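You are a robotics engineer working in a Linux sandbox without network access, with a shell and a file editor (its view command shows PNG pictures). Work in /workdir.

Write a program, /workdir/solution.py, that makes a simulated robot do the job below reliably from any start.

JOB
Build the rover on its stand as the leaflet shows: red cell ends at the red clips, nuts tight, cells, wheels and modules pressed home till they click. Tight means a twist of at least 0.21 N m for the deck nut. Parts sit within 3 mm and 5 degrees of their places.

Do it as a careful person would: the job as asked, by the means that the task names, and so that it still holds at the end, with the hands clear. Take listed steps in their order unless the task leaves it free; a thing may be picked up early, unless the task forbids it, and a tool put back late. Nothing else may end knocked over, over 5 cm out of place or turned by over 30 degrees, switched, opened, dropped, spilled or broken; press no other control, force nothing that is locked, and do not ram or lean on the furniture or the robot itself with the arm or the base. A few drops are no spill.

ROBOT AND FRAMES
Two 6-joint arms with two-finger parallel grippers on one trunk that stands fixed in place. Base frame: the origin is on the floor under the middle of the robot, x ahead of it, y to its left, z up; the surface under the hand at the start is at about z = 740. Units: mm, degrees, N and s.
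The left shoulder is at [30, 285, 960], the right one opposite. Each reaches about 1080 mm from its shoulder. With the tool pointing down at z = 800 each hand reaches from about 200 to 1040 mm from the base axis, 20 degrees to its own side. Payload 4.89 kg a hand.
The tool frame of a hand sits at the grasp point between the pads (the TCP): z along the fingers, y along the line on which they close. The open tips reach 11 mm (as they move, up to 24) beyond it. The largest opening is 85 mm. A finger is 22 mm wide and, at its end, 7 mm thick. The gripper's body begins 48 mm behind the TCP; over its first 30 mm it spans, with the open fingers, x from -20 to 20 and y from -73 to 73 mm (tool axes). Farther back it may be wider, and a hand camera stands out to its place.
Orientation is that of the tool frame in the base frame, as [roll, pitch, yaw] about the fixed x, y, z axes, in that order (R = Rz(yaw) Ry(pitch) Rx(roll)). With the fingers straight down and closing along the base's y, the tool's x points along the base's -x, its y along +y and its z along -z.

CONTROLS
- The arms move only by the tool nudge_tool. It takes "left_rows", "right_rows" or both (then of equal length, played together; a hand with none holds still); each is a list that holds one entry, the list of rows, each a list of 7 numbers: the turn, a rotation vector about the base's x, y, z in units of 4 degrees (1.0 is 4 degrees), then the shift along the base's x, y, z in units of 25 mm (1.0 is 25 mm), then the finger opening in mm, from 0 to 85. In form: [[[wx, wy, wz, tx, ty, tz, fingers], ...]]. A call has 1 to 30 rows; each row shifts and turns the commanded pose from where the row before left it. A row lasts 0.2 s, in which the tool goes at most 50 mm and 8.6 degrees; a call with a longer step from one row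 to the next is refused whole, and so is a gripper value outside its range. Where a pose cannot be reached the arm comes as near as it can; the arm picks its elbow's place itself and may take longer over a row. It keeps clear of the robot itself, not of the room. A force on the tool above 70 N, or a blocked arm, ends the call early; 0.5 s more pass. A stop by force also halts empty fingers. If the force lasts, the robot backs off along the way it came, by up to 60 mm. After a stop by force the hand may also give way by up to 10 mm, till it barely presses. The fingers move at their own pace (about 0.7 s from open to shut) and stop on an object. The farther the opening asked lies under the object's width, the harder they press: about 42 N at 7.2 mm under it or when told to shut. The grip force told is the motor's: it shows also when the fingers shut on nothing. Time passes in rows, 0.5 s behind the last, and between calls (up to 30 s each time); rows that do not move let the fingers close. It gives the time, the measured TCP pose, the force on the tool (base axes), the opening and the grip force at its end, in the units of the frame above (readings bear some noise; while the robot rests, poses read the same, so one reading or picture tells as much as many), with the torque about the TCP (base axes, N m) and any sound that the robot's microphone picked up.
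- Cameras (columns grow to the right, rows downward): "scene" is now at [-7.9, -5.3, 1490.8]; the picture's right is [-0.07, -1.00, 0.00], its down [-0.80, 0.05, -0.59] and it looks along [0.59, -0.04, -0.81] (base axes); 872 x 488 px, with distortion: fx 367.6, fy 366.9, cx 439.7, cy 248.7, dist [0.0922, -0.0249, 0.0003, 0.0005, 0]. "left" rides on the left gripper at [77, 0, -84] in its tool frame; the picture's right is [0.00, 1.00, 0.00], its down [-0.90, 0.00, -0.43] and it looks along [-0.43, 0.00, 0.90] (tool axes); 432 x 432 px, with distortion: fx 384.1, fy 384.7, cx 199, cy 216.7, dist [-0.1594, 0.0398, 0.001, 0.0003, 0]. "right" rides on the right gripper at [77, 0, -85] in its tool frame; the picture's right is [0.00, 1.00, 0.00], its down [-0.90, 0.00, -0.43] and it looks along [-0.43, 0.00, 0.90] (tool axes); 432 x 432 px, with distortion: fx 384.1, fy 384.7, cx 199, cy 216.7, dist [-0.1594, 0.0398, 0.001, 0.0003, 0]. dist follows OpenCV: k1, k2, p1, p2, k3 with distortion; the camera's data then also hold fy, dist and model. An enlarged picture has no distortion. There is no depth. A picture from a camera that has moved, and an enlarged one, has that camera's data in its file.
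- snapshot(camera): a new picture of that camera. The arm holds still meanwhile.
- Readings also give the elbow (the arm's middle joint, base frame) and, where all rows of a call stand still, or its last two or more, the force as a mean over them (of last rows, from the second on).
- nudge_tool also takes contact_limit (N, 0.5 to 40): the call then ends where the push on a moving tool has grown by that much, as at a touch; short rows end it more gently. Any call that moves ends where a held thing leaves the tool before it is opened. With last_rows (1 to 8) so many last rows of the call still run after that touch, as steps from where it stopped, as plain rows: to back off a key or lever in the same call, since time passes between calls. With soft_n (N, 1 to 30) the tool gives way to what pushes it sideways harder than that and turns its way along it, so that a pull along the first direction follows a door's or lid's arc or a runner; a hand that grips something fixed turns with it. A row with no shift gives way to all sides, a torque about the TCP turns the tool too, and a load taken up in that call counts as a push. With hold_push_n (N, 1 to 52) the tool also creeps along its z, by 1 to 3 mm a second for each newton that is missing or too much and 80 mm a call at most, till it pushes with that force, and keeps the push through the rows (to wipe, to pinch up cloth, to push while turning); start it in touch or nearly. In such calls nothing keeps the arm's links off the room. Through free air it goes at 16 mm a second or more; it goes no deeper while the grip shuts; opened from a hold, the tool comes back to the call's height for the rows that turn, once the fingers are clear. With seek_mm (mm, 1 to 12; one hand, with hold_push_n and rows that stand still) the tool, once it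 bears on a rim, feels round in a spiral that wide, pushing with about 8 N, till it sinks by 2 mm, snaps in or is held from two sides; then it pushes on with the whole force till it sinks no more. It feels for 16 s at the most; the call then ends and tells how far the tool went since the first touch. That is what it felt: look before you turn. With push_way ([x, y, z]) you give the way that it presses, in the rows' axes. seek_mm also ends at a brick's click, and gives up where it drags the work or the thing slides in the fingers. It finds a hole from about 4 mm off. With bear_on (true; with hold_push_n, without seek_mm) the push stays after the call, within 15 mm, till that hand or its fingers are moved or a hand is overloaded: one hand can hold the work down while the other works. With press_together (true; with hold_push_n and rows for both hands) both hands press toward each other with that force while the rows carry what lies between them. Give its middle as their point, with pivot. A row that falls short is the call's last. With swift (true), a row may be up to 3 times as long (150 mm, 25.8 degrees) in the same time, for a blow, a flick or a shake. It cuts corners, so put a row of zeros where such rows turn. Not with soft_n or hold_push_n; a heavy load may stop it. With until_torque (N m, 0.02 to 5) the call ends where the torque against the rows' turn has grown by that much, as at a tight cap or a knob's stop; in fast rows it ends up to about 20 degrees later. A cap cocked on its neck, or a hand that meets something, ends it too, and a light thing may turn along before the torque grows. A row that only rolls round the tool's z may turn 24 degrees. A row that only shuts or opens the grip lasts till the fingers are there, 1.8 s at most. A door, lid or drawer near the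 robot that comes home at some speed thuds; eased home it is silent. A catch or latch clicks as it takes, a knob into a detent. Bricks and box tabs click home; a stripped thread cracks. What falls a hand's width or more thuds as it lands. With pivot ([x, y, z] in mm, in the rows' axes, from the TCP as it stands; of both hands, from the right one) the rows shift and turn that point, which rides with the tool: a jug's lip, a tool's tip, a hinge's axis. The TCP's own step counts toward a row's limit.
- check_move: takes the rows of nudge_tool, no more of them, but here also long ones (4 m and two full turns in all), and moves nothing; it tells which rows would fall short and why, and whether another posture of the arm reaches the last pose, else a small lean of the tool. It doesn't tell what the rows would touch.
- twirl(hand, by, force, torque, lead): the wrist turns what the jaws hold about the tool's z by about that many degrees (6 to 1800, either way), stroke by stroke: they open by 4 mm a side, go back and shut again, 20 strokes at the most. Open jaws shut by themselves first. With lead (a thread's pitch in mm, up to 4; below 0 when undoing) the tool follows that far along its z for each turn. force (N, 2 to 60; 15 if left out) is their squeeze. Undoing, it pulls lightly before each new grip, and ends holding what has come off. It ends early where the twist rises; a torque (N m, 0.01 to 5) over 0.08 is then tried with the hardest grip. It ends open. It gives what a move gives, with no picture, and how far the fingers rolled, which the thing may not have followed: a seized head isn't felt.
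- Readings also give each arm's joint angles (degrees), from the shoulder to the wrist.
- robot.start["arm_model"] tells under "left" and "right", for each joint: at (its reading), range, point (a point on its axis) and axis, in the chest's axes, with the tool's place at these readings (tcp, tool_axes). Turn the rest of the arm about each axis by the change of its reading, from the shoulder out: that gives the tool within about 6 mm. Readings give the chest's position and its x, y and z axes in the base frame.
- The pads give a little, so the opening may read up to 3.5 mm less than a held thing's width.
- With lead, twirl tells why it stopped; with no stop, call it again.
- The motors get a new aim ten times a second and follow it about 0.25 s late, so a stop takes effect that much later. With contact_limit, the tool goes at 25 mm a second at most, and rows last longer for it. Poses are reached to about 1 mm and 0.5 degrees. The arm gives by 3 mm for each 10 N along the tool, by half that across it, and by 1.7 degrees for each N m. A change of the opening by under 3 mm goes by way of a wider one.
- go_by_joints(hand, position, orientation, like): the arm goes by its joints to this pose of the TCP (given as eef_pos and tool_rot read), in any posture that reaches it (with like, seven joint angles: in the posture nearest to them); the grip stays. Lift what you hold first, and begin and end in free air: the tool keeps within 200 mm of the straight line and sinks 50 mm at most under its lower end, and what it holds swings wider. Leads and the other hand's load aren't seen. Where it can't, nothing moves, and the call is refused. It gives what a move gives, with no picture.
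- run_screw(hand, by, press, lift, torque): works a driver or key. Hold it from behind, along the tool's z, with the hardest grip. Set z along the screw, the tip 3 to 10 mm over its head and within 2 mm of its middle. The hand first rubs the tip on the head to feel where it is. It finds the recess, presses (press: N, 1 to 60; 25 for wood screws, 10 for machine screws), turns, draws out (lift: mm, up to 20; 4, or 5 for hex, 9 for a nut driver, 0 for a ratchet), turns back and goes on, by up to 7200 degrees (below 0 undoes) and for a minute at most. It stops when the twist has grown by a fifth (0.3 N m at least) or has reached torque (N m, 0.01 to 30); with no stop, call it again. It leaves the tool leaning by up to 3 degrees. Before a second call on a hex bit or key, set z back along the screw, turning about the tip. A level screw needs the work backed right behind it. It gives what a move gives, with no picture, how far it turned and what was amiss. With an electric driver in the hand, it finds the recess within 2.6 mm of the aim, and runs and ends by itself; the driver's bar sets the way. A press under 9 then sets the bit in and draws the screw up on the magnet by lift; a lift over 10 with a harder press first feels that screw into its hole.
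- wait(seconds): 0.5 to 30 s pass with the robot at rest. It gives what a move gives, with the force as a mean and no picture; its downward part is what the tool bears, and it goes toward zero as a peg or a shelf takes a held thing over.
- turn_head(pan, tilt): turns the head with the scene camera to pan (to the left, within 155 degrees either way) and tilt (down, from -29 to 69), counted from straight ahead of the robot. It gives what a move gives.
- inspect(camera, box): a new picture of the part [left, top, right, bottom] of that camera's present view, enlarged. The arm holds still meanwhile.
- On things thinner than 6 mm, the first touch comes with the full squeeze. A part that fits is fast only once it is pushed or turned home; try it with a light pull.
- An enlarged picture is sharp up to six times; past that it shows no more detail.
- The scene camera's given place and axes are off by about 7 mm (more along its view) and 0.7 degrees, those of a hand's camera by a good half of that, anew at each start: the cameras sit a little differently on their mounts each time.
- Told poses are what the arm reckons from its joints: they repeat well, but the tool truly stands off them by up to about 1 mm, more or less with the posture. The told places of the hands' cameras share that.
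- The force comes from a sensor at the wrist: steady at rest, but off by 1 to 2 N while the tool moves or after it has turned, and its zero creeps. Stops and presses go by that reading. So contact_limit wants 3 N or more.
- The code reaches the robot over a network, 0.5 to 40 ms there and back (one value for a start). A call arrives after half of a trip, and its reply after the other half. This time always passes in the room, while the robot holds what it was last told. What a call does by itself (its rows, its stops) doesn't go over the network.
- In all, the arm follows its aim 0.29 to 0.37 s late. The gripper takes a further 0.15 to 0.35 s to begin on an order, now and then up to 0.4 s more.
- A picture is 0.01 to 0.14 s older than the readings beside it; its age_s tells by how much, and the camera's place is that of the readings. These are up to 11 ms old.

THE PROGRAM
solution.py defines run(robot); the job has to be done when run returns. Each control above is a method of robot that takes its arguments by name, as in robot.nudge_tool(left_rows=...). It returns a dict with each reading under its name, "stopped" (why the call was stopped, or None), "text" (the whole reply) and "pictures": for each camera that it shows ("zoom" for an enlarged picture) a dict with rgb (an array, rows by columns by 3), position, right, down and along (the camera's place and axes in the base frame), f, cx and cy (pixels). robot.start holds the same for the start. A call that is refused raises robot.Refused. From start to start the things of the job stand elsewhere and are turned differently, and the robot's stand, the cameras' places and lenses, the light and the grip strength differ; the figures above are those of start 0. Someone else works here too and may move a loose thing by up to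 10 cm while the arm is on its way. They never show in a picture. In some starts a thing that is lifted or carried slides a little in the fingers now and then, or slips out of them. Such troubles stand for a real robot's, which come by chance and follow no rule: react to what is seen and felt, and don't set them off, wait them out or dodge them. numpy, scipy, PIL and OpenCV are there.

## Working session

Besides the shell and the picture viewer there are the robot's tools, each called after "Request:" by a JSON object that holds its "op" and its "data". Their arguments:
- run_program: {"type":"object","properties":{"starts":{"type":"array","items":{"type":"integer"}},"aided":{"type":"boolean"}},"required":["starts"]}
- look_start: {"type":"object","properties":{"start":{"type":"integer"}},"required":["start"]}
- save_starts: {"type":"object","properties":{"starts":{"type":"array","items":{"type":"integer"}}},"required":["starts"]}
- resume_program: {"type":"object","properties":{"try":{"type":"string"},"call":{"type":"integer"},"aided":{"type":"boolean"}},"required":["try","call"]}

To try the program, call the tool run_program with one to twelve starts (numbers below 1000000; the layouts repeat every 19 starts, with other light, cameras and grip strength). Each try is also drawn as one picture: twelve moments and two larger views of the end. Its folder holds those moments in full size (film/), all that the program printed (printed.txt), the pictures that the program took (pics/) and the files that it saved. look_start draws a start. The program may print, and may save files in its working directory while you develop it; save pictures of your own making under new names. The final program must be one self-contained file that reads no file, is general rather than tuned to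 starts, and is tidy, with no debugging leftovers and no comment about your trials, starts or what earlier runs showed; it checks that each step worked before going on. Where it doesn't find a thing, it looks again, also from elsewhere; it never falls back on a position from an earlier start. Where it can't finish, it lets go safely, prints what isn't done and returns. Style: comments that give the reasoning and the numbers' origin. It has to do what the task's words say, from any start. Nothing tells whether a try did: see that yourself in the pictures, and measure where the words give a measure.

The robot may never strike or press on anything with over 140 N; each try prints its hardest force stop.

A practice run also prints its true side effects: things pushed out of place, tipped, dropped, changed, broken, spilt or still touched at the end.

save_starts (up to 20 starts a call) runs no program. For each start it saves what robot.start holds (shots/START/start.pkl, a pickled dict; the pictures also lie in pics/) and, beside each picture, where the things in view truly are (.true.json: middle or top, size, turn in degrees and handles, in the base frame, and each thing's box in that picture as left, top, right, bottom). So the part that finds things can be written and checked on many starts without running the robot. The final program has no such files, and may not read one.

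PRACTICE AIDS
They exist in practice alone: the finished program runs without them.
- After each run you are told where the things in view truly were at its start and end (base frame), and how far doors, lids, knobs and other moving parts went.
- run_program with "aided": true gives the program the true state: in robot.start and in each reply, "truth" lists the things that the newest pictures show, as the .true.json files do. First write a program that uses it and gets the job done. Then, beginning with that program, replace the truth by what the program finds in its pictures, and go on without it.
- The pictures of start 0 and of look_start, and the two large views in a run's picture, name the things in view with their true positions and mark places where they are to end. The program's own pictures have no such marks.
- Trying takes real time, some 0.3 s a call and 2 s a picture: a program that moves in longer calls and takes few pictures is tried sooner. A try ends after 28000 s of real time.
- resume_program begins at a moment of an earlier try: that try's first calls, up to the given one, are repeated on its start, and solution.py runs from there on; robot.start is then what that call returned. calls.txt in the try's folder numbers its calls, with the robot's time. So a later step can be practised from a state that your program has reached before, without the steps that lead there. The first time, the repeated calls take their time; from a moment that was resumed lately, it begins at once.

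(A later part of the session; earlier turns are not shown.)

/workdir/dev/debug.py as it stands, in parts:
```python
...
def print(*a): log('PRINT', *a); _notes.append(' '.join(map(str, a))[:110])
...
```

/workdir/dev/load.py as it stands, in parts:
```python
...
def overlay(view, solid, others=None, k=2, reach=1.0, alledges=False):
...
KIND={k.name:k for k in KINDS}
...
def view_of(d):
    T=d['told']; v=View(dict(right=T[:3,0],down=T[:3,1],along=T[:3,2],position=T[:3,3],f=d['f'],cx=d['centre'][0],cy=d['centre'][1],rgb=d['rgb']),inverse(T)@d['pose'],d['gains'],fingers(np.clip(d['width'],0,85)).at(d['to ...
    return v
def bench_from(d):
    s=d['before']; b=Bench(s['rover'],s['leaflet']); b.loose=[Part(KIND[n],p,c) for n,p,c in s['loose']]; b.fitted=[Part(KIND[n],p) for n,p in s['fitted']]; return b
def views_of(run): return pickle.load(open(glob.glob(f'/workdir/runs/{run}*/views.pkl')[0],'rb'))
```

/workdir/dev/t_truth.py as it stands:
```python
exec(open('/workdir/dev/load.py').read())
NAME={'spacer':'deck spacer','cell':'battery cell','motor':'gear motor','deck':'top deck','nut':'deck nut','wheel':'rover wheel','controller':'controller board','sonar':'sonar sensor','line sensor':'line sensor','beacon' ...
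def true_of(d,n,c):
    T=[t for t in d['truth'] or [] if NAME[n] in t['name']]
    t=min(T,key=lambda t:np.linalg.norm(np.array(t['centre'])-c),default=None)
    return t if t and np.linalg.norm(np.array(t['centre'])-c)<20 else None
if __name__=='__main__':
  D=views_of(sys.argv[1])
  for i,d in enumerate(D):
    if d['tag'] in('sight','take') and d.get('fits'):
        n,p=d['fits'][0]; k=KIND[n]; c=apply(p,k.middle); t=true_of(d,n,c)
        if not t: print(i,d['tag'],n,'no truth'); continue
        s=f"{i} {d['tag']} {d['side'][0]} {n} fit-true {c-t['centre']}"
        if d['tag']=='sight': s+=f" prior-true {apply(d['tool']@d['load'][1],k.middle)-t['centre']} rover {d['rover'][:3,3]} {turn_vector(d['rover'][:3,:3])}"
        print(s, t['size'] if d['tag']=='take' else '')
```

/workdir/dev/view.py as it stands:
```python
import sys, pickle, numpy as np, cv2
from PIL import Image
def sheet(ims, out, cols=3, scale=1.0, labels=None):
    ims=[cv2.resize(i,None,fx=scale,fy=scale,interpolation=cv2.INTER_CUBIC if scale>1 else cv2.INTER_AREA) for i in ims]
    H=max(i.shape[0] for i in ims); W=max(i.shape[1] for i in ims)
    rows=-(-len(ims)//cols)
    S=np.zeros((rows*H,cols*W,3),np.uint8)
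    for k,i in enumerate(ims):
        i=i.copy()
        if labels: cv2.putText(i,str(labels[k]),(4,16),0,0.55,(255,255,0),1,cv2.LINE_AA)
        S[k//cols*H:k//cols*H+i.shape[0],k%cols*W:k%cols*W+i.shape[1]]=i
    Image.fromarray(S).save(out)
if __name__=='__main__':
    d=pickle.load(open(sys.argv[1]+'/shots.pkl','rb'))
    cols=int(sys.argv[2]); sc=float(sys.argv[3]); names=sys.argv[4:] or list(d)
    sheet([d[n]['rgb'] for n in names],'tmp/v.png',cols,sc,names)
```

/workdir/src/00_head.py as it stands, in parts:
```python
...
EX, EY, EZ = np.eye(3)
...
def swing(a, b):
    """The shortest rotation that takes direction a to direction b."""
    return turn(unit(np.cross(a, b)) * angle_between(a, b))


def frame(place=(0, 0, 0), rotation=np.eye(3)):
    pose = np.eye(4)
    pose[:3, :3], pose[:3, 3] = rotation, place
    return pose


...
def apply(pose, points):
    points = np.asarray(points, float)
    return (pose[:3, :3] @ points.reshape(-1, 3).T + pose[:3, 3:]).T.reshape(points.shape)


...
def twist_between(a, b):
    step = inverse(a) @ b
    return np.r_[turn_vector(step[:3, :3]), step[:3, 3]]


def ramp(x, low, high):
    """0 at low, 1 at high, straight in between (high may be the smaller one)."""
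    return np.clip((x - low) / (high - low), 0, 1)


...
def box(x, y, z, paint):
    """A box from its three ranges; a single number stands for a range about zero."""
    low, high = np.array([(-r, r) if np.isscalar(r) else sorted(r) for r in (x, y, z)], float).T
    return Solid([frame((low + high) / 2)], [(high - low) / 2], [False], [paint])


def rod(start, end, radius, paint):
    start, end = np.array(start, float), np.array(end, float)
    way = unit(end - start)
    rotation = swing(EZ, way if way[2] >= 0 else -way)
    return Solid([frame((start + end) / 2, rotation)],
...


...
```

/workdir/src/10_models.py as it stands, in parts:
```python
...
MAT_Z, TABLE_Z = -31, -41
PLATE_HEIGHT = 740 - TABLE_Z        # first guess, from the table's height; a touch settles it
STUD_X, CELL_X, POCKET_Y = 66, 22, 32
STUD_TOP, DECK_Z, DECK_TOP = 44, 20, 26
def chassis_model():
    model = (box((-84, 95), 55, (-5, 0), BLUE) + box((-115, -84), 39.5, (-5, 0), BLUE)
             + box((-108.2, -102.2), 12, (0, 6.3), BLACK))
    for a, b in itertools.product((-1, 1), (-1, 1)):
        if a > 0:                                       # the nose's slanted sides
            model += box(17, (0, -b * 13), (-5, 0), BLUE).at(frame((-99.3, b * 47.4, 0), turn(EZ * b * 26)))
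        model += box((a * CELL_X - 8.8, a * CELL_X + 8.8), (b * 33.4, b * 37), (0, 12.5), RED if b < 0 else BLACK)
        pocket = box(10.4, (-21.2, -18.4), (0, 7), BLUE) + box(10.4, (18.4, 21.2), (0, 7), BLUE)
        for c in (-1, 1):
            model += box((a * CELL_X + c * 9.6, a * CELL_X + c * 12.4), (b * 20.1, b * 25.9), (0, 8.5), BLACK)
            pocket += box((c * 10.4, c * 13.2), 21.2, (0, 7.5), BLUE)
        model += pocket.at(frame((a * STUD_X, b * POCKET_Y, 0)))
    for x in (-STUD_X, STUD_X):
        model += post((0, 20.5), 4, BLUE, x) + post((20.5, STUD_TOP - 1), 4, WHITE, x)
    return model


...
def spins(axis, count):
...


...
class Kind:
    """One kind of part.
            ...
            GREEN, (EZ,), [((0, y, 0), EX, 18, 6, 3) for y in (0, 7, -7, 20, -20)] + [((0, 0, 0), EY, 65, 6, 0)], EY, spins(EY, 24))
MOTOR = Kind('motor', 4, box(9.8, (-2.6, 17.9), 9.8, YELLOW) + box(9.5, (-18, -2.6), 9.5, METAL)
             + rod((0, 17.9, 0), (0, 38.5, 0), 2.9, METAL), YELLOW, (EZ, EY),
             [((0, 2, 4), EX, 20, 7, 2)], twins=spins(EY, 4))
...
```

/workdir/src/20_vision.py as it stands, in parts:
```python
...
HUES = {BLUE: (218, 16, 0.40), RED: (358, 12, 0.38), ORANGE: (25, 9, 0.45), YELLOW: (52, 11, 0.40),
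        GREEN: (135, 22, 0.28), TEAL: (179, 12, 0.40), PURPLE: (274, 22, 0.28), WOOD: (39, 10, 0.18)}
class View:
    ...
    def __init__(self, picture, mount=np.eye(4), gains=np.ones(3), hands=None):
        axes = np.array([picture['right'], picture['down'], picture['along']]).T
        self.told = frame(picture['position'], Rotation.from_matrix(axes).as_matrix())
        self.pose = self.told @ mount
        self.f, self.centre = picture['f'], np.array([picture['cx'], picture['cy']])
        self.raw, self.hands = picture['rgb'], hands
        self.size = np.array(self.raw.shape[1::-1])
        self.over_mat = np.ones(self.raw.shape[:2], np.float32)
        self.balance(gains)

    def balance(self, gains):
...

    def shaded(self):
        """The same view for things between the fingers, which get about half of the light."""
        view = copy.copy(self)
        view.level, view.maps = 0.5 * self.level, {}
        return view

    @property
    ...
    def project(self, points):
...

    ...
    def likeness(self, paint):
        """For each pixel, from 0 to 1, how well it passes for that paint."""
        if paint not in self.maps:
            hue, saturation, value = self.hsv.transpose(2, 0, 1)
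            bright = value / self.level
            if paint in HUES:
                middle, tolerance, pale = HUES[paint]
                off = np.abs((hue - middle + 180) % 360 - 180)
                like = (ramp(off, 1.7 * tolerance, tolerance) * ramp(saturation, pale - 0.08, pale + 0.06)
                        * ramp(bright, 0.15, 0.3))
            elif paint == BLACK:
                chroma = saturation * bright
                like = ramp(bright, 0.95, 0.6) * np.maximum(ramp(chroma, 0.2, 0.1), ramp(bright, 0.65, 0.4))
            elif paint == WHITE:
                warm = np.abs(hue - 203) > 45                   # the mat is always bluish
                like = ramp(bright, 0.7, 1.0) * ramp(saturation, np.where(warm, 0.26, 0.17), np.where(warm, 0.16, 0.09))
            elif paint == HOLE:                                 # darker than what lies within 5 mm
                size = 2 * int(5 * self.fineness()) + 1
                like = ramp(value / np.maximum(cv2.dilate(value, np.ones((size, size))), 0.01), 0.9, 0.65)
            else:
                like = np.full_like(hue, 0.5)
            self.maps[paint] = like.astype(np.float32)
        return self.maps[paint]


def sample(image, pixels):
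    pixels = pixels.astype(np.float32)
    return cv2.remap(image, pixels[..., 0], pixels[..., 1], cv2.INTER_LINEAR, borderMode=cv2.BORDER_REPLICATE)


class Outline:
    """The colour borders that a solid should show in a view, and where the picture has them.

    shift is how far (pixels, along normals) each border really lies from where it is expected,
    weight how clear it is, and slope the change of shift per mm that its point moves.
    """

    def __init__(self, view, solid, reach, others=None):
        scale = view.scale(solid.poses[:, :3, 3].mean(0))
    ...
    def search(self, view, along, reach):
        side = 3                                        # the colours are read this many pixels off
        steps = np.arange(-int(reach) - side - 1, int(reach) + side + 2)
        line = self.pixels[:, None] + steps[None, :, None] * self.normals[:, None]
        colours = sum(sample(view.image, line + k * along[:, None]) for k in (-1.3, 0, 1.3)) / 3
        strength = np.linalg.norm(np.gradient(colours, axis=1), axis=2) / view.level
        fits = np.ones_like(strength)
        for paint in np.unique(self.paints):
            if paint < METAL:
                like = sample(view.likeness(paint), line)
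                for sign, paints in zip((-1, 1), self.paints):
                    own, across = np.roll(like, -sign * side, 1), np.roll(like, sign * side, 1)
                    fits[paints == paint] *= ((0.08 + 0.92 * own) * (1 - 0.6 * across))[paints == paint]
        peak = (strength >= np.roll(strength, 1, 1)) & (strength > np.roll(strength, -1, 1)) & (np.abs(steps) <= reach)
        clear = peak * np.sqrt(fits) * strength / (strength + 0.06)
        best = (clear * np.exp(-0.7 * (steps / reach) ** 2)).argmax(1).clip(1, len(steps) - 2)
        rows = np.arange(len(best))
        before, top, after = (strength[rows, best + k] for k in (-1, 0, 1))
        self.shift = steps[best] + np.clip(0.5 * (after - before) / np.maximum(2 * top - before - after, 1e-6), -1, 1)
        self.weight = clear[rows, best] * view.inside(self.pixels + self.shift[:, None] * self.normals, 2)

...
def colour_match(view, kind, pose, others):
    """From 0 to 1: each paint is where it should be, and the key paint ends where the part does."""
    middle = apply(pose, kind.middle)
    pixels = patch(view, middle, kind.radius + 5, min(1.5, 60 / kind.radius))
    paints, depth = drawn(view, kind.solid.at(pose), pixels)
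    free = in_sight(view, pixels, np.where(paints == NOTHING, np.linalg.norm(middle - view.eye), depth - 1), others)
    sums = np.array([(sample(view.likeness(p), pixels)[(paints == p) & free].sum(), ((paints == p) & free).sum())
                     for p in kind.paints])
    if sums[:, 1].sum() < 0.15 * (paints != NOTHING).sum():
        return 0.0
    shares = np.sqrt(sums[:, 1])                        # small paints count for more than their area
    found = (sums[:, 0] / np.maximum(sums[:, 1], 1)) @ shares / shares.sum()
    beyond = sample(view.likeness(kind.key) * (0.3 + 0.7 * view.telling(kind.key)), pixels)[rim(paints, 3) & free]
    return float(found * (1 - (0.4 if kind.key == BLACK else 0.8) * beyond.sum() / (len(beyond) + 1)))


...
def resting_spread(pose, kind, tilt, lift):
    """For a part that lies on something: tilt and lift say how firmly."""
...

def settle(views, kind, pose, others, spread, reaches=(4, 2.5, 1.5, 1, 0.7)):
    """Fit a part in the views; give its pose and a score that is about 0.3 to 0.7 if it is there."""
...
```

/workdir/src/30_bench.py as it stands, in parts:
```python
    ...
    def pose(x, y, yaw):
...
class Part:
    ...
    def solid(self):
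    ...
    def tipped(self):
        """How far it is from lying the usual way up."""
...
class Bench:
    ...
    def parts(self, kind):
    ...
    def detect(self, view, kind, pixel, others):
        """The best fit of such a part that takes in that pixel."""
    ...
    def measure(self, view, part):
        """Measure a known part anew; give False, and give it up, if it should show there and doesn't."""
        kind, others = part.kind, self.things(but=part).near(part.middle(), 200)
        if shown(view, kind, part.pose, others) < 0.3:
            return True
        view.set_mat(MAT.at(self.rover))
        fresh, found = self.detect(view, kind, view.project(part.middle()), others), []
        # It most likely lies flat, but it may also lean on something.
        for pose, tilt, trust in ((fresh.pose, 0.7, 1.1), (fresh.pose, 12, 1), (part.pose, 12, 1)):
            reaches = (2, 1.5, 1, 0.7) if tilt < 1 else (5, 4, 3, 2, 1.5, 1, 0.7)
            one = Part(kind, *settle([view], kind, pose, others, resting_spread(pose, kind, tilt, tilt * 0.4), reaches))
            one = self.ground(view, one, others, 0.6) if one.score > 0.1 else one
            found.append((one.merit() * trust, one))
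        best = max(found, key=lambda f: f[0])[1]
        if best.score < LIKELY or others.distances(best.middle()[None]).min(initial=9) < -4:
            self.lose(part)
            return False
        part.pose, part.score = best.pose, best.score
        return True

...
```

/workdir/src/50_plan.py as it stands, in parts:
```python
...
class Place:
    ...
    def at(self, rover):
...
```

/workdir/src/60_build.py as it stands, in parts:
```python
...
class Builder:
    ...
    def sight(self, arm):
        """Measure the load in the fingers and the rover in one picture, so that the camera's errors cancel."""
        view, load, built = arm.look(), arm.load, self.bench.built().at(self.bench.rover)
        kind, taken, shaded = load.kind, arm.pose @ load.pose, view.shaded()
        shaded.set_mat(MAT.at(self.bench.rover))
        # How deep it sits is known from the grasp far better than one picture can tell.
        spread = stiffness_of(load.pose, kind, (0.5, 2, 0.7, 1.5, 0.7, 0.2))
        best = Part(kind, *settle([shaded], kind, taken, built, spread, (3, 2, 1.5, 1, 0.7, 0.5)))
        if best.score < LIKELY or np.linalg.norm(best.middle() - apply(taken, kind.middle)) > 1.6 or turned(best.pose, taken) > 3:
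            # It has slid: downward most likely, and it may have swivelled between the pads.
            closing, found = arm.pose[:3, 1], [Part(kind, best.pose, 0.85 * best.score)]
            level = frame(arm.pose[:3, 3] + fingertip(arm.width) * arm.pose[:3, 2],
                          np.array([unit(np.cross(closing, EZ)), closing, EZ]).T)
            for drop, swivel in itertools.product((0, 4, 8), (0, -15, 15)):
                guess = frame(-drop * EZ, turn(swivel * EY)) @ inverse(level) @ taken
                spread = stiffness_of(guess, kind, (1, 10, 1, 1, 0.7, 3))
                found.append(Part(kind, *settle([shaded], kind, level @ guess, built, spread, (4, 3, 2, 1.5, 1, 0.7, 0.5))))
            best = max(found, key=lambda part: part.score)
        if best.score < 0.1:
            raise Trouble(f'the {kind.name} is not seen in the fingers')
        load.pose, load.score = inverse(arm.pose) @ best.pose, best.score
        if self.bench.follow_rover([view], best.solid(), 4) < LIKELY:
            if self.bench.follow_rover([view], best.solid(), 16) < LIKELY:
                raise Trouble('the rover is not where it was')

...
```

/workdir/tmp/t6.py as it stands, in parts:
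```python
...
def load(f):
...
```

View /workdir/tmp/v.png

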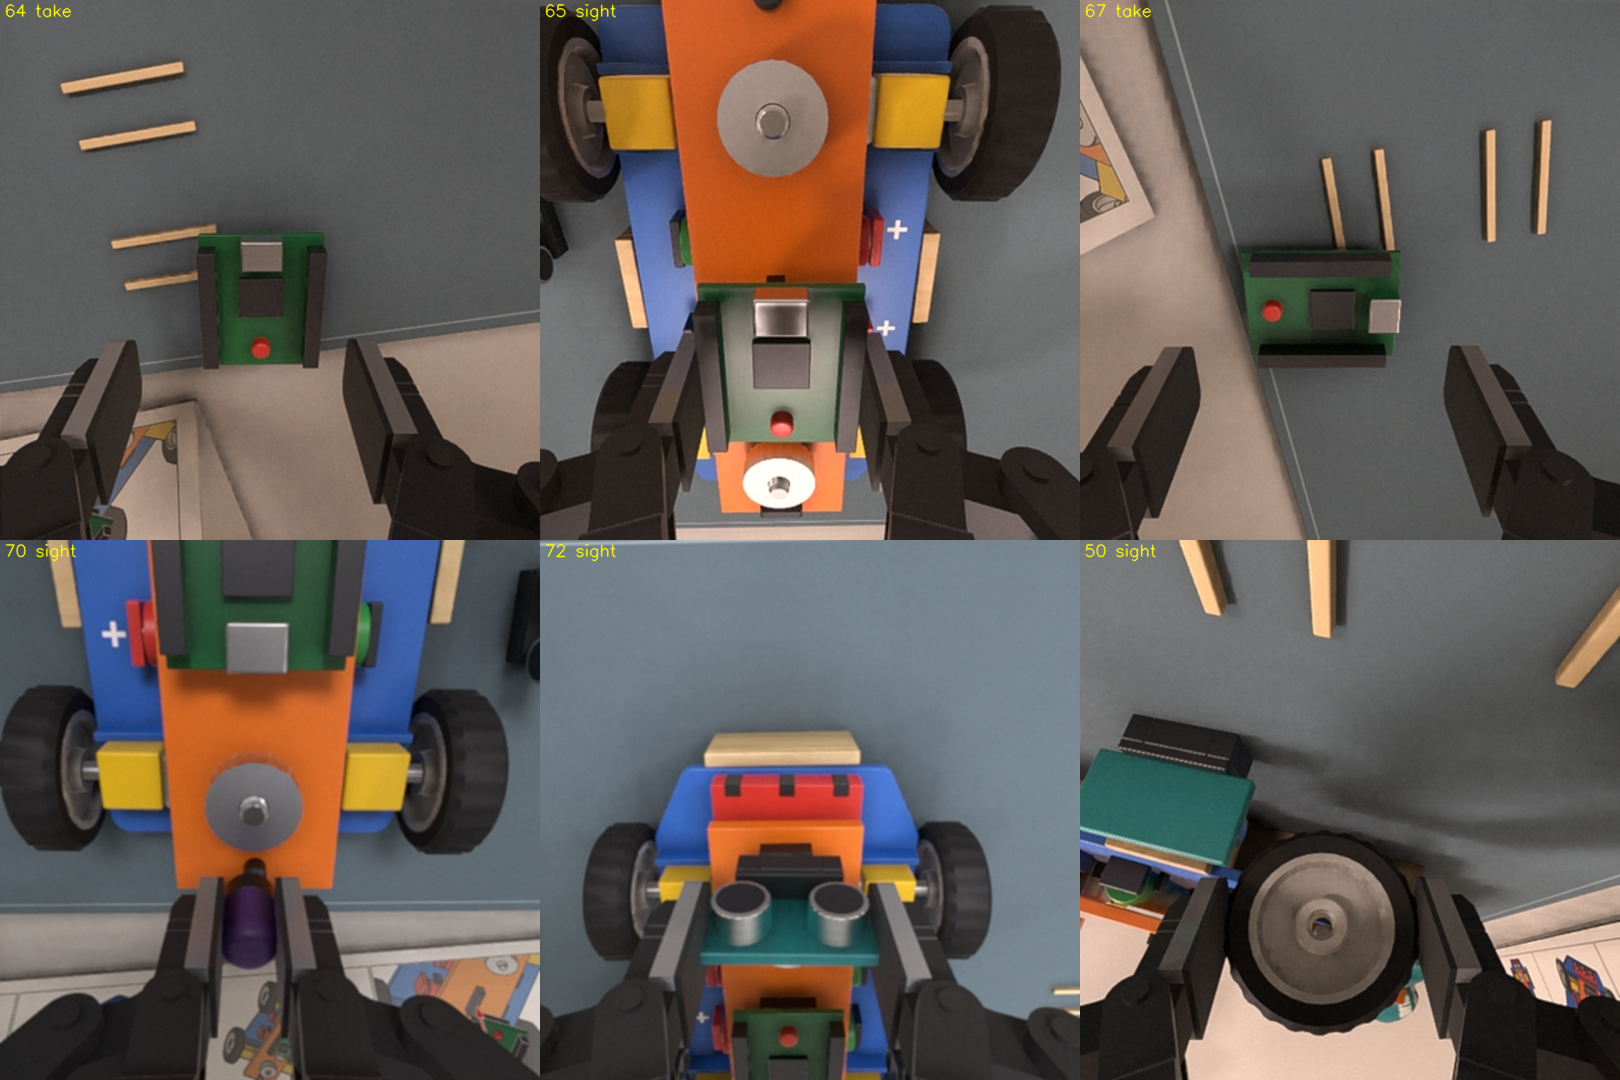

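```bash
cd /workdir && export OMP_NUM_THREADS=1 && cp -r src tmp/src_010 && python3 - <<'E'
import re
p='src/20_vision.py'; s=open(p).read()
s=s.replace('''        self.over_mat = np.ones(self.raw.shape[:2], np.float32)
        self.balance(gains)
''','''        self.over_mat, self.glare = np.ones(self.raw.shape[:2], np.float32), False
        self.balance(gains)
''')
s=s.replace('''    def shaded(self):
        """The same view for things between the fingers, which get about half of the light."""
        view = copy.copy(self)
        view.level, view.maps = 0.5 * self.level, {}
        return view
''','''    def lenient(self, light=1.0):
        """The same view for a part that is known to be there and gets that share of the light.

        A flat face that mirrors a lamp loses its colour; a search can't allow for that, a measurement can.
        """
        view = copy.copy(self)
        view.level, view.maps, view.glare = light * self.level, {}, True
        return view
''')
s=s.replace('''            self.maps[paint] = like.astype(np.float32)
        return self.maps[paint]
''','''            self.maps[paint] = like.astype(np.float32)
        return self.maps[paint]

    def passing(self, paint):
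        """Like likeness, but in a lenient view the paint may also be paled to a tint or a grey."""
        if not self.glare or paint >= WHITE:
            return self.likeness(paint)
        if (paint, WHITE) not in self.maps:
            hue, saturation, value = self.hsv.transpose(2, 0, 1)
            like = 0.45 * ramp(saturation, 0.14, 0.09)
            if paint in HUES:
                middle, tolerance, _ = HUES[paint]
                off = np.abs((hue - middle + 180) % 360 - 180)
                like = np.maximum(like, 0.9 * ramp(off, 1.7 * tolerance, tolerance) * ramp(saturation, 0.06, 0.16))
            self.maps[paint, WHITE] = np.float32(np.maximum(like * ramp(value / self.level, 0.5, 0.8), self.likeness(paint)))
        return self.maps[paint, WHITE]
''')
s=s.replace('''                like = sample(view.likeness(paint), line)
                for sign, paints in zip((-1, 1), self.paints):
                    own, across = np.roll(like, -sign * side, 1), np.roll(like, sign * side, 1)
''','''                passing, like = sample(view.passing(paint), line), sample(view.likeness(paint), line)
                for sign, paints in zip((-1, 1), self.paints):
                    own, across = np.roll(passing, -sign * side, 1), np.roll(like, sign * side, 1)
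''')
s=s.replace("sums = np.array([(sample(view.likeness(p), pixels)","sums = np.array([(sample(view.passing(p), pixels)")
open(p,'w').write(s)
p='src/30_bench.py'; s=open(p).read()
s=s.replace('''        fresh, found = self.detect(view, kind, view.project(part.middle()), others), []
''','''        fresh, found, view = self.detect(view, kind, view.project(part.middle()), others), [], view.lenient()
''')
open(p,'w').write(s)
p='src/60_build.py'; s=open(p).read()
s=s.replace("view.shaded()","view.lenient(0.5)")
open(p,'w').write(s)
E
cat > dev/t_measure.py <<'E'
# dev/t_measure.py RUN...: re-run measure on all 'take' views; score strict/lenient, error vs truth, and score of a ghost 25 mm aside
exec(open('/workdir/dev/load.py').read())
from t_truth import true_of
for run in sys.argv[1:]:
  D=views_of(run)
  for i,d in enumerate(D):
    if d['tag']!='take': continue
    n,p=d['fits'][0]; k=KIND[n]; out=[]
    for mode in (0,1):
        v=view_of(d); b=bench_from(d)
        if not mode: v.lenient=lambda light=1: v
        part=min(b.parts(k),key=lambda q:np.linalg.norm(q.pose[:3,3]-p[:3,3]))
        ok=b.measure(v,part); c=part.middle(); t=true_of(d,n,c)
        out.append(f"{ok and round(part.score,2)} {(c-t['centre']).round(1) if t and ok else ''} tip {part.tipped():.1f}")
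    print(run[4:],i,n,*out,sep=' | ',flush=True)
E
(python3 dev/t_measure.py 010_start4 010_start12 > tmp/m1.txt &  python3 dev/t_measure.py 010_start5 010_start6 > tmp/m2.txt; wait); cat tmp/m1.txt tmp/m2.txt
```

```text
start4 | 13 | spacer | 0.62 [-0.7 -0.5  0.8] tip 1.4 | 0.62 [-0.7 -0.5  0.8] tip 1.4
start4 | 16 | spacer | 0.69 [-0.1 -0.6  0.6] tip 1.1 | 0.69 [-0.1 -0.6  0.6] tip 1.1
start4 | 19 | cell | 0.66 [-0.2 -0.5 -0.2] tip 0.6 | 0.68 [-0.2 -0.5 -0.2] tip 0.6
start4 | 21 | cell | 0.6 [ 0.  -0.2  0.8] tip 1.1 | 0.63 [ 0.  -0.2  0.8] tip 1.1
start4 | 23 | line sensor | False  tip 0.0 | 0.49  tip 0.2
start4 | 25 | line sensor | False  tip 0.1 | False  tip 0.1
start4 | 27 | line sensor | False  tip 0.1 | 0.49  tip 0.7
start4 | 29 | line sensor | False  tip 0.1 | 0.53  tip 0.7
start4 | 31 | line sensor | False  tip 0.0 | 0.49  tip 0.7
start4 | 33 | line sensor | False  tip 0.0 | 0.49  tip 1.1
start4 | 35 | line sensor | False  tip 0.0 | 0.5  tip 0.7
start4 | 37 | line sensor | False  tip 0.1 | 0.49  tip 1.5
start12 | 13 | spacer | 0.71 [-0.5  0.1 -0.7] tip 0.8 | 0.71 [-0.5  0.1 -0.7] tip 0.8
start12 | 16 | spacer | 0.39 [-0.7 -0.4  0.2] tip 0.4 | 0.39 [-0.7 -0.4  0.2] tip 0.4
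start12 | 19 | cell | 0.64 [-0.4 -0.8 -0.8] tip 1.0 | 0.65 [-0.4 -0.8 -0.8] tip 1.0
start12 | 20 | cell | 0.65 [-0.4 -1.  -0.7] tip 1.1 | 0.66 [-0.4 -1.  -0.7] tip 1.1
start12 | 22 | cell | 0.51 [-0.9  0.2 -0.7] tip 0.5 | 0.52 [-0.9  0.2 -0.7] tip 0.5
start12 | 25 | line sensor | 0.6  tip 0.7 | 0.6  tip 0.7
start12 | 27 | motor | 0.67 [-0.9 -1.5 -0.3] tip 1.7 | 0.68 [-0.9 -1.5 -0.3] tip 1.7
start12 | 30 | motor | 0.71 [-0.9 -1.5 -0.4] tip 1.6 | 0.71 [-0.9 -1.5 -0.4] tip 1.6
start12 | 33 | motor | 0.66 [-0.6  0.5 -0.4] tip 1.3 | 0.66 [-0.6  0.5 -0.4] tip 1.3
start12 | 36 | motor | 0.67 [-0.4  0.8  0.3] tip 1.7 | 0.68 [-0.4  0.8  0.3] tip 1.7
start12 | 39 | deck | 0.76 [-0.1 -0.6 -1.1] tip 0.2 | 0.76 [-0.1 -0.6 -1.1] tip 0.2
start12 | 42 | nut | 0.78 [-0.7  0.2 -0.5] tip 0.5 | 0.78 [-0.7  0.2 -0.5] tip 0.5
start12 | 45 | nut | 0.79 [-0.9 -0.1 -0.5] tip 0.5 | 0.79 [-0.9 -0.1 -0.5] tip 0.5
start12 | 48 | wheel | 0.52 [-0.8 -0.1 -0.5] tip 0.5 | 0.53 [-0.8 -0.1 -0.5] tip 0.5
start12 | 49 | wheel | 0.52 [-0.9 -0.2 -0.5] tip 0.5 | 0.52 [-0.9 -0.2 -0.5] tip 0.5
start12 | 52 | wheel | 0.51 [-0.6 -0.5 -0.5] tip 0.4 | 0.52 [-0.6 -0.5 -0.5] tip 0.4
start12 | 54 | wheel | 0.37 [-0.5  0.2 -0.6] tip 0.4 | 0.43 [-0.4  0.4 -0.5] tip 0.8
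start12 | 56 | wheel | 0.43 [-0.7 -0.1  0.2] tip 1.1 | 0.43 [-0.7 -0.1  0.2] tip 1.1
start12 | 59 | wheel | 0.46 [-0.4 -0.3  0.3] tip 1.7 | 0.46 [-0.4 -0.3  0.3] tip 1.7
start12 | 61 | wheel | 0.29 [-1.5 -2.1  0.1] tip 0.5 | 0.32 [-1.7 -2.5 -0.1] tip 0.3
start12 | 64 | controller | 0.51 [-0.1 -0.8 -0.6] tip 0.6 | 0.51 [-0.1 -0.8 -0.6] tip 0.6
start12 | 67 | controller | 0.49 [-0.6 -0.9  0.2] tip 0.4 | 0.49 [-0.6 -0.9  0.2] tip 0.4
start12 | 69 | beacon | 0.55  tip 0.1 | 0.55  tip 0.1
start12 | 71 | sonar | 0.34  tip 0.2 | 0.35  tip 0.2
start5 | 13 | spacer | 0.73 [-1.4  0.  -0.8] tip 1.0 | 0.73 [-1.4  0.  -0.8] tip 1.0
start5 | 16 | spacer | 0.34 [-2.7 -0.8  0. ] tip 0.1 | 0.34 [-2.7 -0.8  0. ] tip 0.1
start5 | 19 | cell | 0.67 [-2.3  0.8  0. ] tip 2.5 | 0.67 [-2.3  0.8  0. ] tip 2.5
start5 | 21 | cell | 0.63 [ 0.5  0.1 -0.8] tip 0.2 | 0.65 [ 0.5  0.1 -0.8] tip 0.2
start5 | 23 | line sensor | 0.59  tip 0.2 | 0.6  tip 0.2
start5 | 25 | motor | 0.72 [-1.  -2.2 -0.6] tip 1.2 | 0.72 [-1.  -2.2 -0.6] tip 1.2
start5 | 28 | motor | 0.75 [-0.8 -2.9  0.1] tip 1.5 | 0.76 [-0.8 -2.9  0.1] tip 1.5
start5 | 31 | motor | 0.71 [-0.7  1.2 -0.6] tip 1.1 | 0.72 [-0.7  1.2 -0.6] tip 1.1
start5 | 34 | motor | 0.7 [-1.   1.  -0.6] tip 1.2 | 0.71 [-1.   1.  -0.6] tip 1.2
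start5 | 38 | motor | 0.59 [-0.5 -1.3 -1.6] tip 11.5 | 0.61 [-0.5 -1.3 -1.6] tip 11.5
start5 | 42 | motor | 0.54 [ 0.4 -1.5  0.5] tip 4.9 | 0.56 [ 0.4 -1.5  0.5] tip 4.9
start5 | 47 | deck | 0.79 [-0.3 -0.8 -1.6] tip 0.5 | 0.79 [-0.3 -0.8 -1.6] tip 0.5
start5 | 50 | nut | 0.84 [-1.6  0.  -0.7] tip 0.0 | 0.84 [-1.6  0.  -0.7] tip 0.0
start5 | 53 | nut | 0.83 [-1.4  0.2 -0.7] tip 0.1 | 0.83 [-1.4  0.2 -0.7] tip 0.1
start5 | 56 | wheel | 0.4 [ 0.7 -0.5 -0.3] tip 0.4 | 0.44 [ 0.6 -0.6 -0.4] tip 0.6
start5 | 58 | wheel | 0.55 [ 0.6 -0.6  0.2] tip 1.1 | 0.55 [ 0.6 -0.6  0.2] tip 1.1
start5 | 61 | wheel | 0.46 [-0.3 -1.   0.2] tip 1.2 | 0.46 [-0.3 -1.   0.2] tip 1.2
start5 | 62 | wheel | 0.48 [-0.1 -1.1  0.1] tip 0.8 | 0.48 [-0.1 -1.1  0.1] tip 0.8
start5 | 63 | wheel | 0.52 [-0.3 -1.1  0.3] tip 1.4 | 0.53 [-0.3 -1.1  0.3] tip 1.4
start5 | 64 | wheel | 0.53 [ 0.1 -1.3  0.2] tip 1.1 | 0.53 [ 0.1 -1.3  0.2] tip 1.1
start5 | 66 | wheel | 0.37 [-1.4  1.8 -0.5] tip 0.4 | 0.39 [-1.4  1.9 -0.5] tip 0.3
start5 | 68 | wheel | 0.54 [-1.2  0.5 -0.8] tip 0.7 | 0.54 [-1.2  0.5 -0.8] tip 0.7
start5 | 70 | controller | 0.51 [ 0.5 -0.9  0.2] tip 0.9 | 0.51 [ 0.5 -0.9  0.2] tip 0.9
start5 | 72 | beacon | 0.56  tip 0.3 | 0.57  tip 0.3
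start5 | 74 | sonar | False  tip 0.3 | False  tip 0.3
start5 | 76 | sonar | 0.57  tip 0.1 | 0.57  tip 0.1
start6 | 13 | spacer | 0.66 [ 0.1 -0.4 -0. ] tip 0.7 | 0.66 [ 0.1 -0.4 -0. ] tip 0.7
start6 | 16 | spacer | 0.65 [-1.   0.1  0.5] tip 1.6 | 0.65 [-1.   0.1  0.5] tip 1.6
start6 | 19 | cell | 0.63 [-0.7 -0.4 -0.3] tip 0.5 | 0.65 [-0.7 -0.4 -0.3] tip 0.5
start6 | 21 | cell | 0.63 [-0.6  0.9  0.6] tip 2.9 | 0.64 [-0.6  0.9  0.6] tip 3.0
start6 | 23 | line sensor | 0.6  tip 0.6 | 0.6  tip 0.6
start6 | 25 | motor | 0.69 [-0.7 -0.7  0.2] tip 1.4 | 0.7 [-0.7 -0.7  0.2] tip 1.4
start6 | 28 | motor | 0.7 [-0.5 -0.6  0.2] tip 1.3 | 0.7 [-0.5 -0.6  0.2] tip 1.3
start6 | 31 | motor | 0.58 [-0.8 -0.5  0.2] tip 1.7 | 0.58 [-0.8 -0.5  0.2] tip 1.7
start6 | 34 | motor | 0.7 [-0.7  1.1  0.1] tip 0.9 | 0.71 [-0.7  1.1  0.1] tip 0.9
start6 | 37 | deck | 0.74 [-0.1 -0.5 -0.6] tip 0.5 | 0.74 [-0.1 -0.5 -0.6] tip 0.5
start6 | 40 | nut | 0.78 [ 0.1 -0.6  0.1] tip 0.7 | 0.78 [ 0.1 -0.6  0.1] tip 0.7
start6 | 43 | nut | 0.79 [-0.2 -0.5  0.1] tip 0.6 | 0.79 [-0.2 -0.5  0.1] tip 0.6
start6 | 46 | wheel | 0.46 [-0.5  0.   0.6] tip 2.2 | 0.46 [-0.5  0.   0.6] tip 2.2
start6 | 48 | wheel | 0.51 [-0.5  0.1  0.4] tip 2.1 | 0.51 [-0.5  0.1  0.4] tip 2.1
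start6 | 50 | wheel | 0.38 [ 1.  -0.5  0.4] tip 0.6 | 0.38 [ 0.8 -0.5  0.3] tip 0.4
start6 | 52 | wheel | 0.48 [ 0.  -0.6  0.8] tip 1.4 | 0.49 [ 0.  -0.6  0.8] tip 1.4
start6 | 54 | controller | 0.48 [-0.6  0.1  0.4] tip 0.3 | 0.48 [-0.6  0.1  0.4] tip 0.3
start6 | 56 | beacon | 0.5  tip 0.3 | 0.53  tip 0.3
start6 | 58 | sonar | 0.41  tip 0.2 | 0.44  tip 0.2
```

```bash
cd /workdir && export OMP_NUM_THREADS=1 && cat > tmp/a.py <<'E'
exec(open('/workdir/dev/load.py').read())
ims=[]
for run,i in (('010_start12',27),('010_start12',33),('010_start6',31),('010_start5',28),('010_start6',25),('010_start12',29)):
    D=views_of(run); d=D[i]; v=view_of(d); n,p=d['fits'][0]; k=MOTOR
    R=swing(p[:3,2],EZ)@p[:3,:3]; q=frame(p[:3,3],R); q[2,3]=d['before']['rover'][2,3]+(MAT_Z if d['tag']=='take' else 0)+10
    q,s=settle([v],k,q,None,resting_spread(q,k,0.01,0.01))
    im=overlay(v,k.solid.at(q),k=5,alledges=True); c=(v.project(apply(q,k.middle))*5).astype(int)
    ims.append(im[max(0,c[1]-330):c[1]+330,max(0,c[0]-260):c[0]+260]); print(s)
sheet(ims,'/workdir/tmp/v.png',3,1,['']*6)
E
python3 tmp/a.py
```

```text
0.6206600196652634
0.6235797723004053
0.5444519557062567
0.7119140412839613
0.6509138996361102
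0.6504435242701551
```

View /workdir/tmp/v.png

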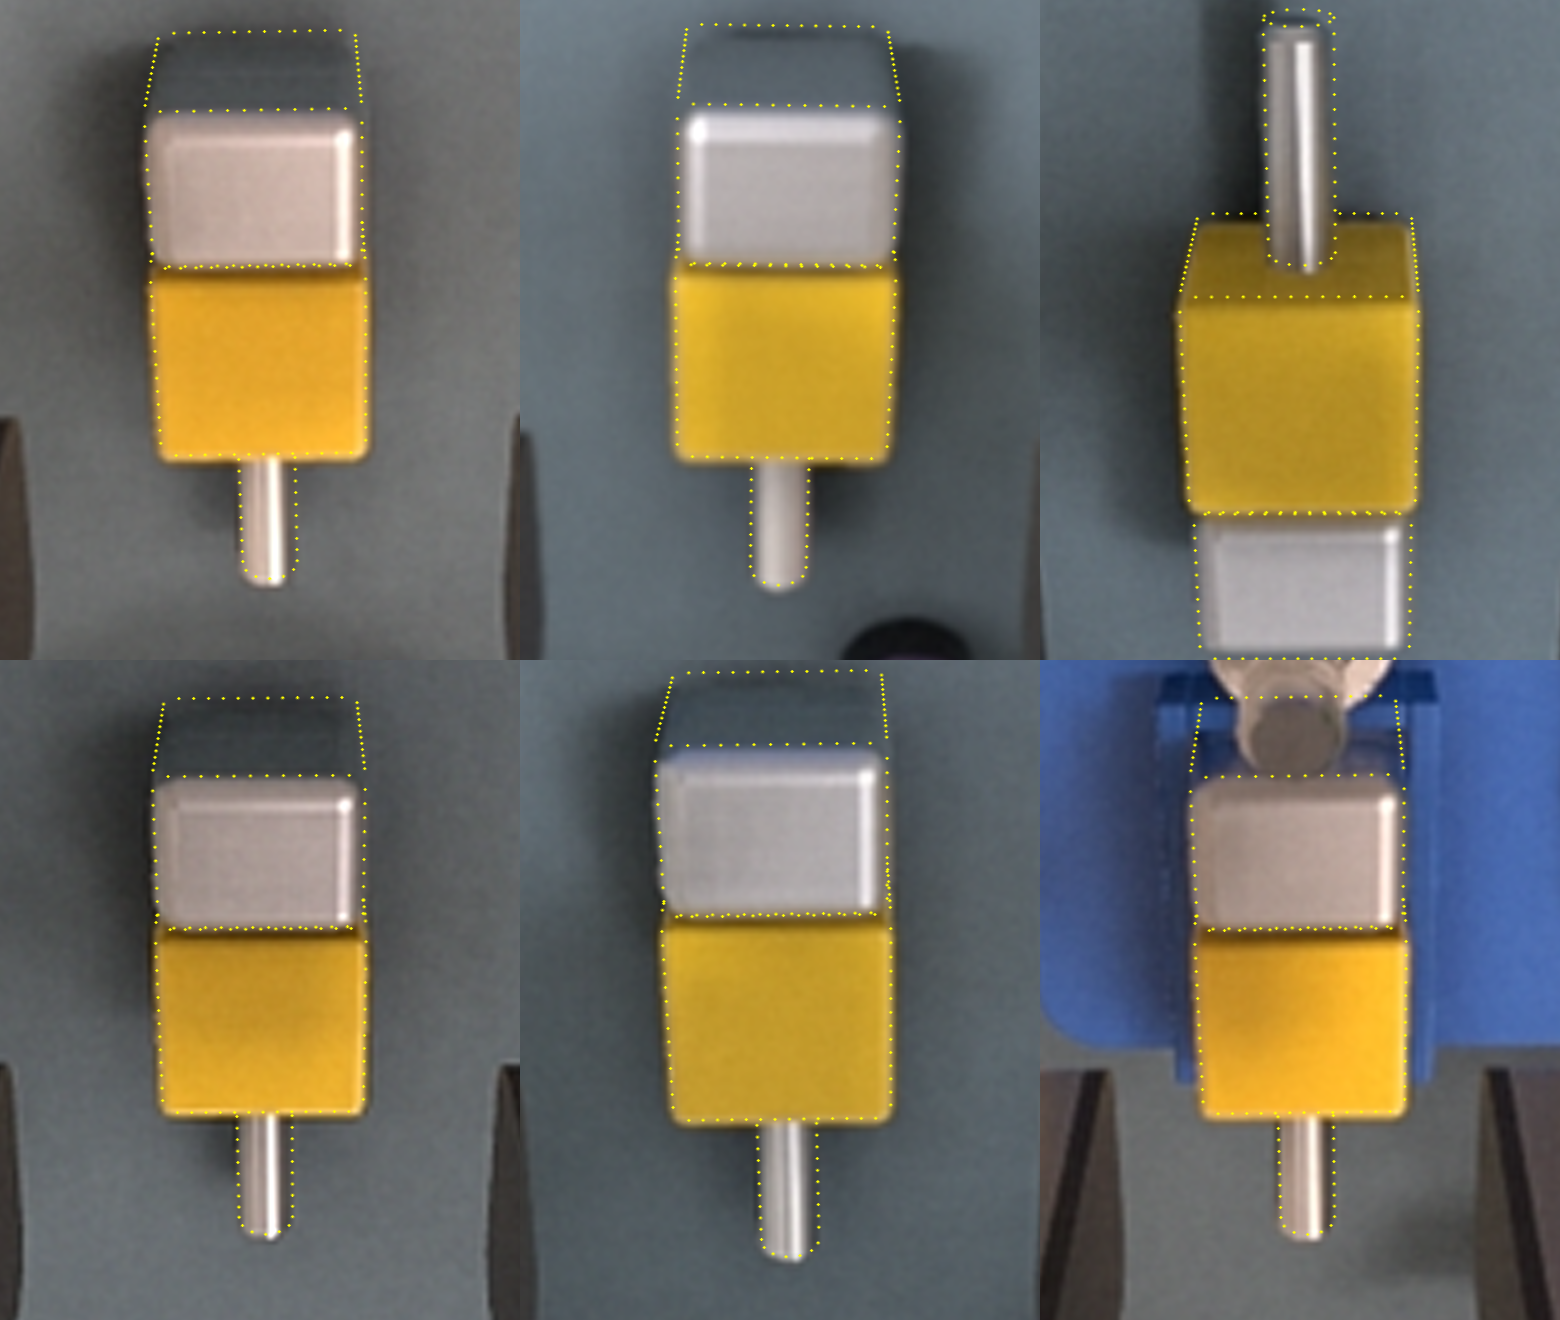

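```bash
cd /workdir && export OMP_NUM_THREADS=1 && cat > tmp/a.py <<'E'
exec(open('/workdir/dev/load.py').read())
from t_truth import true_of
data=[]
for run in ('010_start12','010_start6','010_start5'):
    D=views_of(run)
    for i,d in enumerate(D):
        if d['tag']=='take' and d['fits'][0][0]=='motor' and i<37: data.append((d,view_of(d).lenient()))
for w,y0,y1,m in ((9.8,-2.6,17.9,9.5),(10,-2.6,18,9.5),(10,-3,18,9.5),(10,-3,18,9.2),(10,-3.4,17.6,9.2),(10.1,-3,18.2,9.3),(10,-3.4,18,9.3)):
    k=Kind('motor',4,box(w,(y0,y1),w,YELLOW)+box(m,(-18,y0),m,METAL)+rod((0,y1,0),(0,39,0),2.9,METAL),YELLOW,(EZ,EY),[],twins=spins(EY,4))
    E=[]
    for d,v in data:
        p=d['fits'][0][1]; R=swing(p[:3,2],EZ)@p[:3,:3]; q=frame(p[:3,3],R); q[2,3]=d['before']['rover'][2,3]+MAT_Z+10
        a,s=settle([v],k,q,None,resting_spread(q,k,0.7,0.28)); t=true_of(d,'motor',apply(a,k.middle))
        b,s2=settle([v],k,q,None,resting_spread(q,k,12,4))
        e=a[:3,:3].T@(apply(a,k.middle)-t['centre'])
        E.append([s,e[1],twist_between(q,a)[0],s2,twist_between(q,b)[0],twist_between(q,b)[5]])
    print(w,y0,y1,m,np.mean(E,0),np.std(E,0))
E
python3 tmp/a.py
```

```text
9.8 -2.6 17.9 9.5 [ 0.67 -1.    0.36  0.71  0.71  1.74] [0.05 0.83 0.15 0.04 1.84 0.5 ]
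10 -2.6 18 9.5 [ 0.67 -1.05  0.25  0.69  1.58 -0.72] [0.05 0.83 0.13 0.04 1.79 0.49]
10 -3 18 9.5 [ 0.68 -0.83 -0.01  0.7  -0.19 -0.61] [0.06 0.76 0.09 0.04 1.74 0.52]
10 -3 18 9.2 [ 0.63 -0.73 -0.2   0.65 -1.04 -0.48] [0.03 0.63 0.07 0.02 0.43 0.48]
10 -3.4 17.6 9.2 [ 0.63 -0.33 -0.2   0.65 -0.99 -0.45] [0.03 0.63 0.07 0.02 0.48 0.5 ]
10.1 -3 18.2 9.3 [ 0.59 -0.87 -0.33  0.64 -1.62 -1.69] [0.03 0.63 0.06 0.03 1.43 0.56]
10 -3.4 18 9.3 [ 0.61 -0.54 -0.35  0.67 -2.32 -0.41] [0.03 0.63 0.05 0.03 0.51 0.47]
```

```bash
cd /workdir && python3 - <<'E'
p='src/10_models.py'; s=open(p).read()
s=s.replace("STUD_X, CELL_X, POCKET_Y = 66, 22, 32","STUD_X, CELL_X, POCKET_Y = 66, 22, 31.3")
s=s.replace("pocket = box(10.4, (-21.2, -18.4), (0, 7), BLUE) + box(10.4, (18.4, 21.2), (0, 7), BLUE)","pocket = box(10.4, (-21.2, -18.4), (0, 6), BLUE) + box(10.4, (18.4, 21.2), (0, 6), BLUE)")
s=s.replace("pocket += box((c * 10.4, c * 13.2), 21.2, (0, 7.5), BLUE)","pocket += box((c * 10.4, c * 13.2), 21.2, (0, 9), BLUE)")
s=s.replace("""box(9.8, (-2.6, 17.9), 9.8, YELLOW) + box(9.5, (-18, -2.6), 9.5, METAL)
             + rod((0, 17.9, 0), (0, 38.5, 0), 2.9, METAL)""","""box(10, (-3, 18), 10, YELLOW) + box(9.5, (-18, -3), 9.5, METAL)
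             + rod((0, 18, 0), (0, 39, 0), 2.9, METAL)""")
open(p,'w').write(s)
E
cat dev/t_fake.py; ls shots benches 2>&1 | tr '\n' ' '
```

```text
# kinematic dry run of the whole build on true/surveyed layouts: python3 dev/t_fake.py starts...
exec(open('/workdir/dev/load.py').read())
import os
NAME={'deck spacer':SPACER,'battery cell':CELL,'gear motor':MOTOR,'top deck':DECK,'deck nut':NUT,'rover wheel':WHEEL,'controller board':BOARD}
class R:
    Refused=KeyError
def play(self,poses,**o):
    j=self.joints
    for p in poses:
        j2=self.solve(p,j)
        if j2 is None: print('  !! unreachable',self.side,fmt(p)); break
        j=j2
    R.t+=len(poses)*.2+.5
    r=self.readings; s=self.side; p=poses[-1]
    r[s+'_eef_pos']=p[:3,3]; r[s+'_tool_rot']=Rotation.from_matrix(p[:3,:3]).as_euler('xyz',degrees=True); r[s+'_joint angles']=np.insert(j,2,0)
    r[s+'_width']=self.opening+10 if (self.load or sys._getframe(2).f_code.co_name=='take' and self.opening==R.w-10) else self.opening
    if 'hold_push_n' in o: self.clicked=True
Arm.play=play; Arm.look=lambda s:None; Arm.call=lambda s,*a,**k:{'stopped':'twist'}
Bench.measure=lambda s,v,p:True; Bench.search=lambda s,v:None
Builder.sight=lambda s,a:None; Builder.inspect=lambda s,a,p:(p,True); Builder.hunt=lambda *a:None
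_take=Builder.take
def take(s,P):
    R.w=P.width; yaw=lambda T: round(np.degrees(np.arctan2(-T[1,0], -T[0,0])))
    if V or P.cost>9+P.place.slant/5 or P.place.travel==12: print(f'  {P.part.kind.name}{" RELAY"*(P.place.travel==12)} cost {P.cost:.1f} {P.arm.side} w{P.width} o{P.opening} lean {lean(P.pick):.0f}/{lean(P.put):.0f} yaw {yaw(P.pick)}/{yaw(P.put)} slide {P.slide.round(0)} at {apply(inverse(s.bench.rover),P.part.middle()).round()} tip {P.part.tipped():.0f}')
    return _take(s,P)
Builder.take=take
V='-v' in sys.argv
def layout(s):
    f=sorted(glob.glob(f'/workdir/benches/{s%19}.pkl'))
    if f: return bench_from(pickle.load(open(f[0],'rb')))
    T=json.load(open(glob.glob(f'/workdir/shots/{s}/pics/*scene*.true.json')[0])); T=T if isinstance(T,list) else T['things']
    o=np.array([t['centre'] for t in T if 'motor' in t['name']]).mean(0)+(107.5,0,21)
    b=Bench(frame(o),frame((200,0,TABLE_Z),turn(EY*30)))
    for t in T:
        k=NAME.get(t['name'])
        if k:
            c=np.array(t['centre']); yaw={CELL:t['yaw']+90,MOTOR:0 if c[1]<o[1] else 180,DECK:t['yaw']+90,BOARD:t['yaw']+90}.get(k,0)
            b.loose.append(Part(k,k.resting(EZ,yaw,np.r_[c[:2],max(740,t['foot_top_z'][0])])))
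    for k,x,y in((LINE,40,-130),(SONAR,0,300),(BEACON,-30,-330)): b.loose.append(Part(k,k.resting(EZ,40,o+(x,y,MAT_Z))))
    return b
def dry(s,b=None):
    r=R(); r.start=pickle.load(open(f'/workdir/shots/{s}/start.pkl','rb')); R.t=0; R.w=0; B=Builder(r); t=time.time()
    def prepare():
        B.raise_hands(); B.bench=b or layout(s)
        for arm in B.arms:
            arm.aside = frame((350, B.bench.rover[1, 3] + arm.sign * 500, 1050), pointing()); arm.parked = arm.body(arm.solve(arm.aside))
    B.prepare=prepare; print('start',s); B.build(); print(f'  sim {R.t:.0f}s cpu {time.time()-t:.0f}s'); return B
if __name__=='__main__':
    for s in sys.argv[1:]:
        if s!='-v': dry(int(s))
ls: cannot access 'benches': No such file or directory shots: 0 1 10 11 12 13 14 15 16 17 18 2 3 4 5 6 7 8 9 
```

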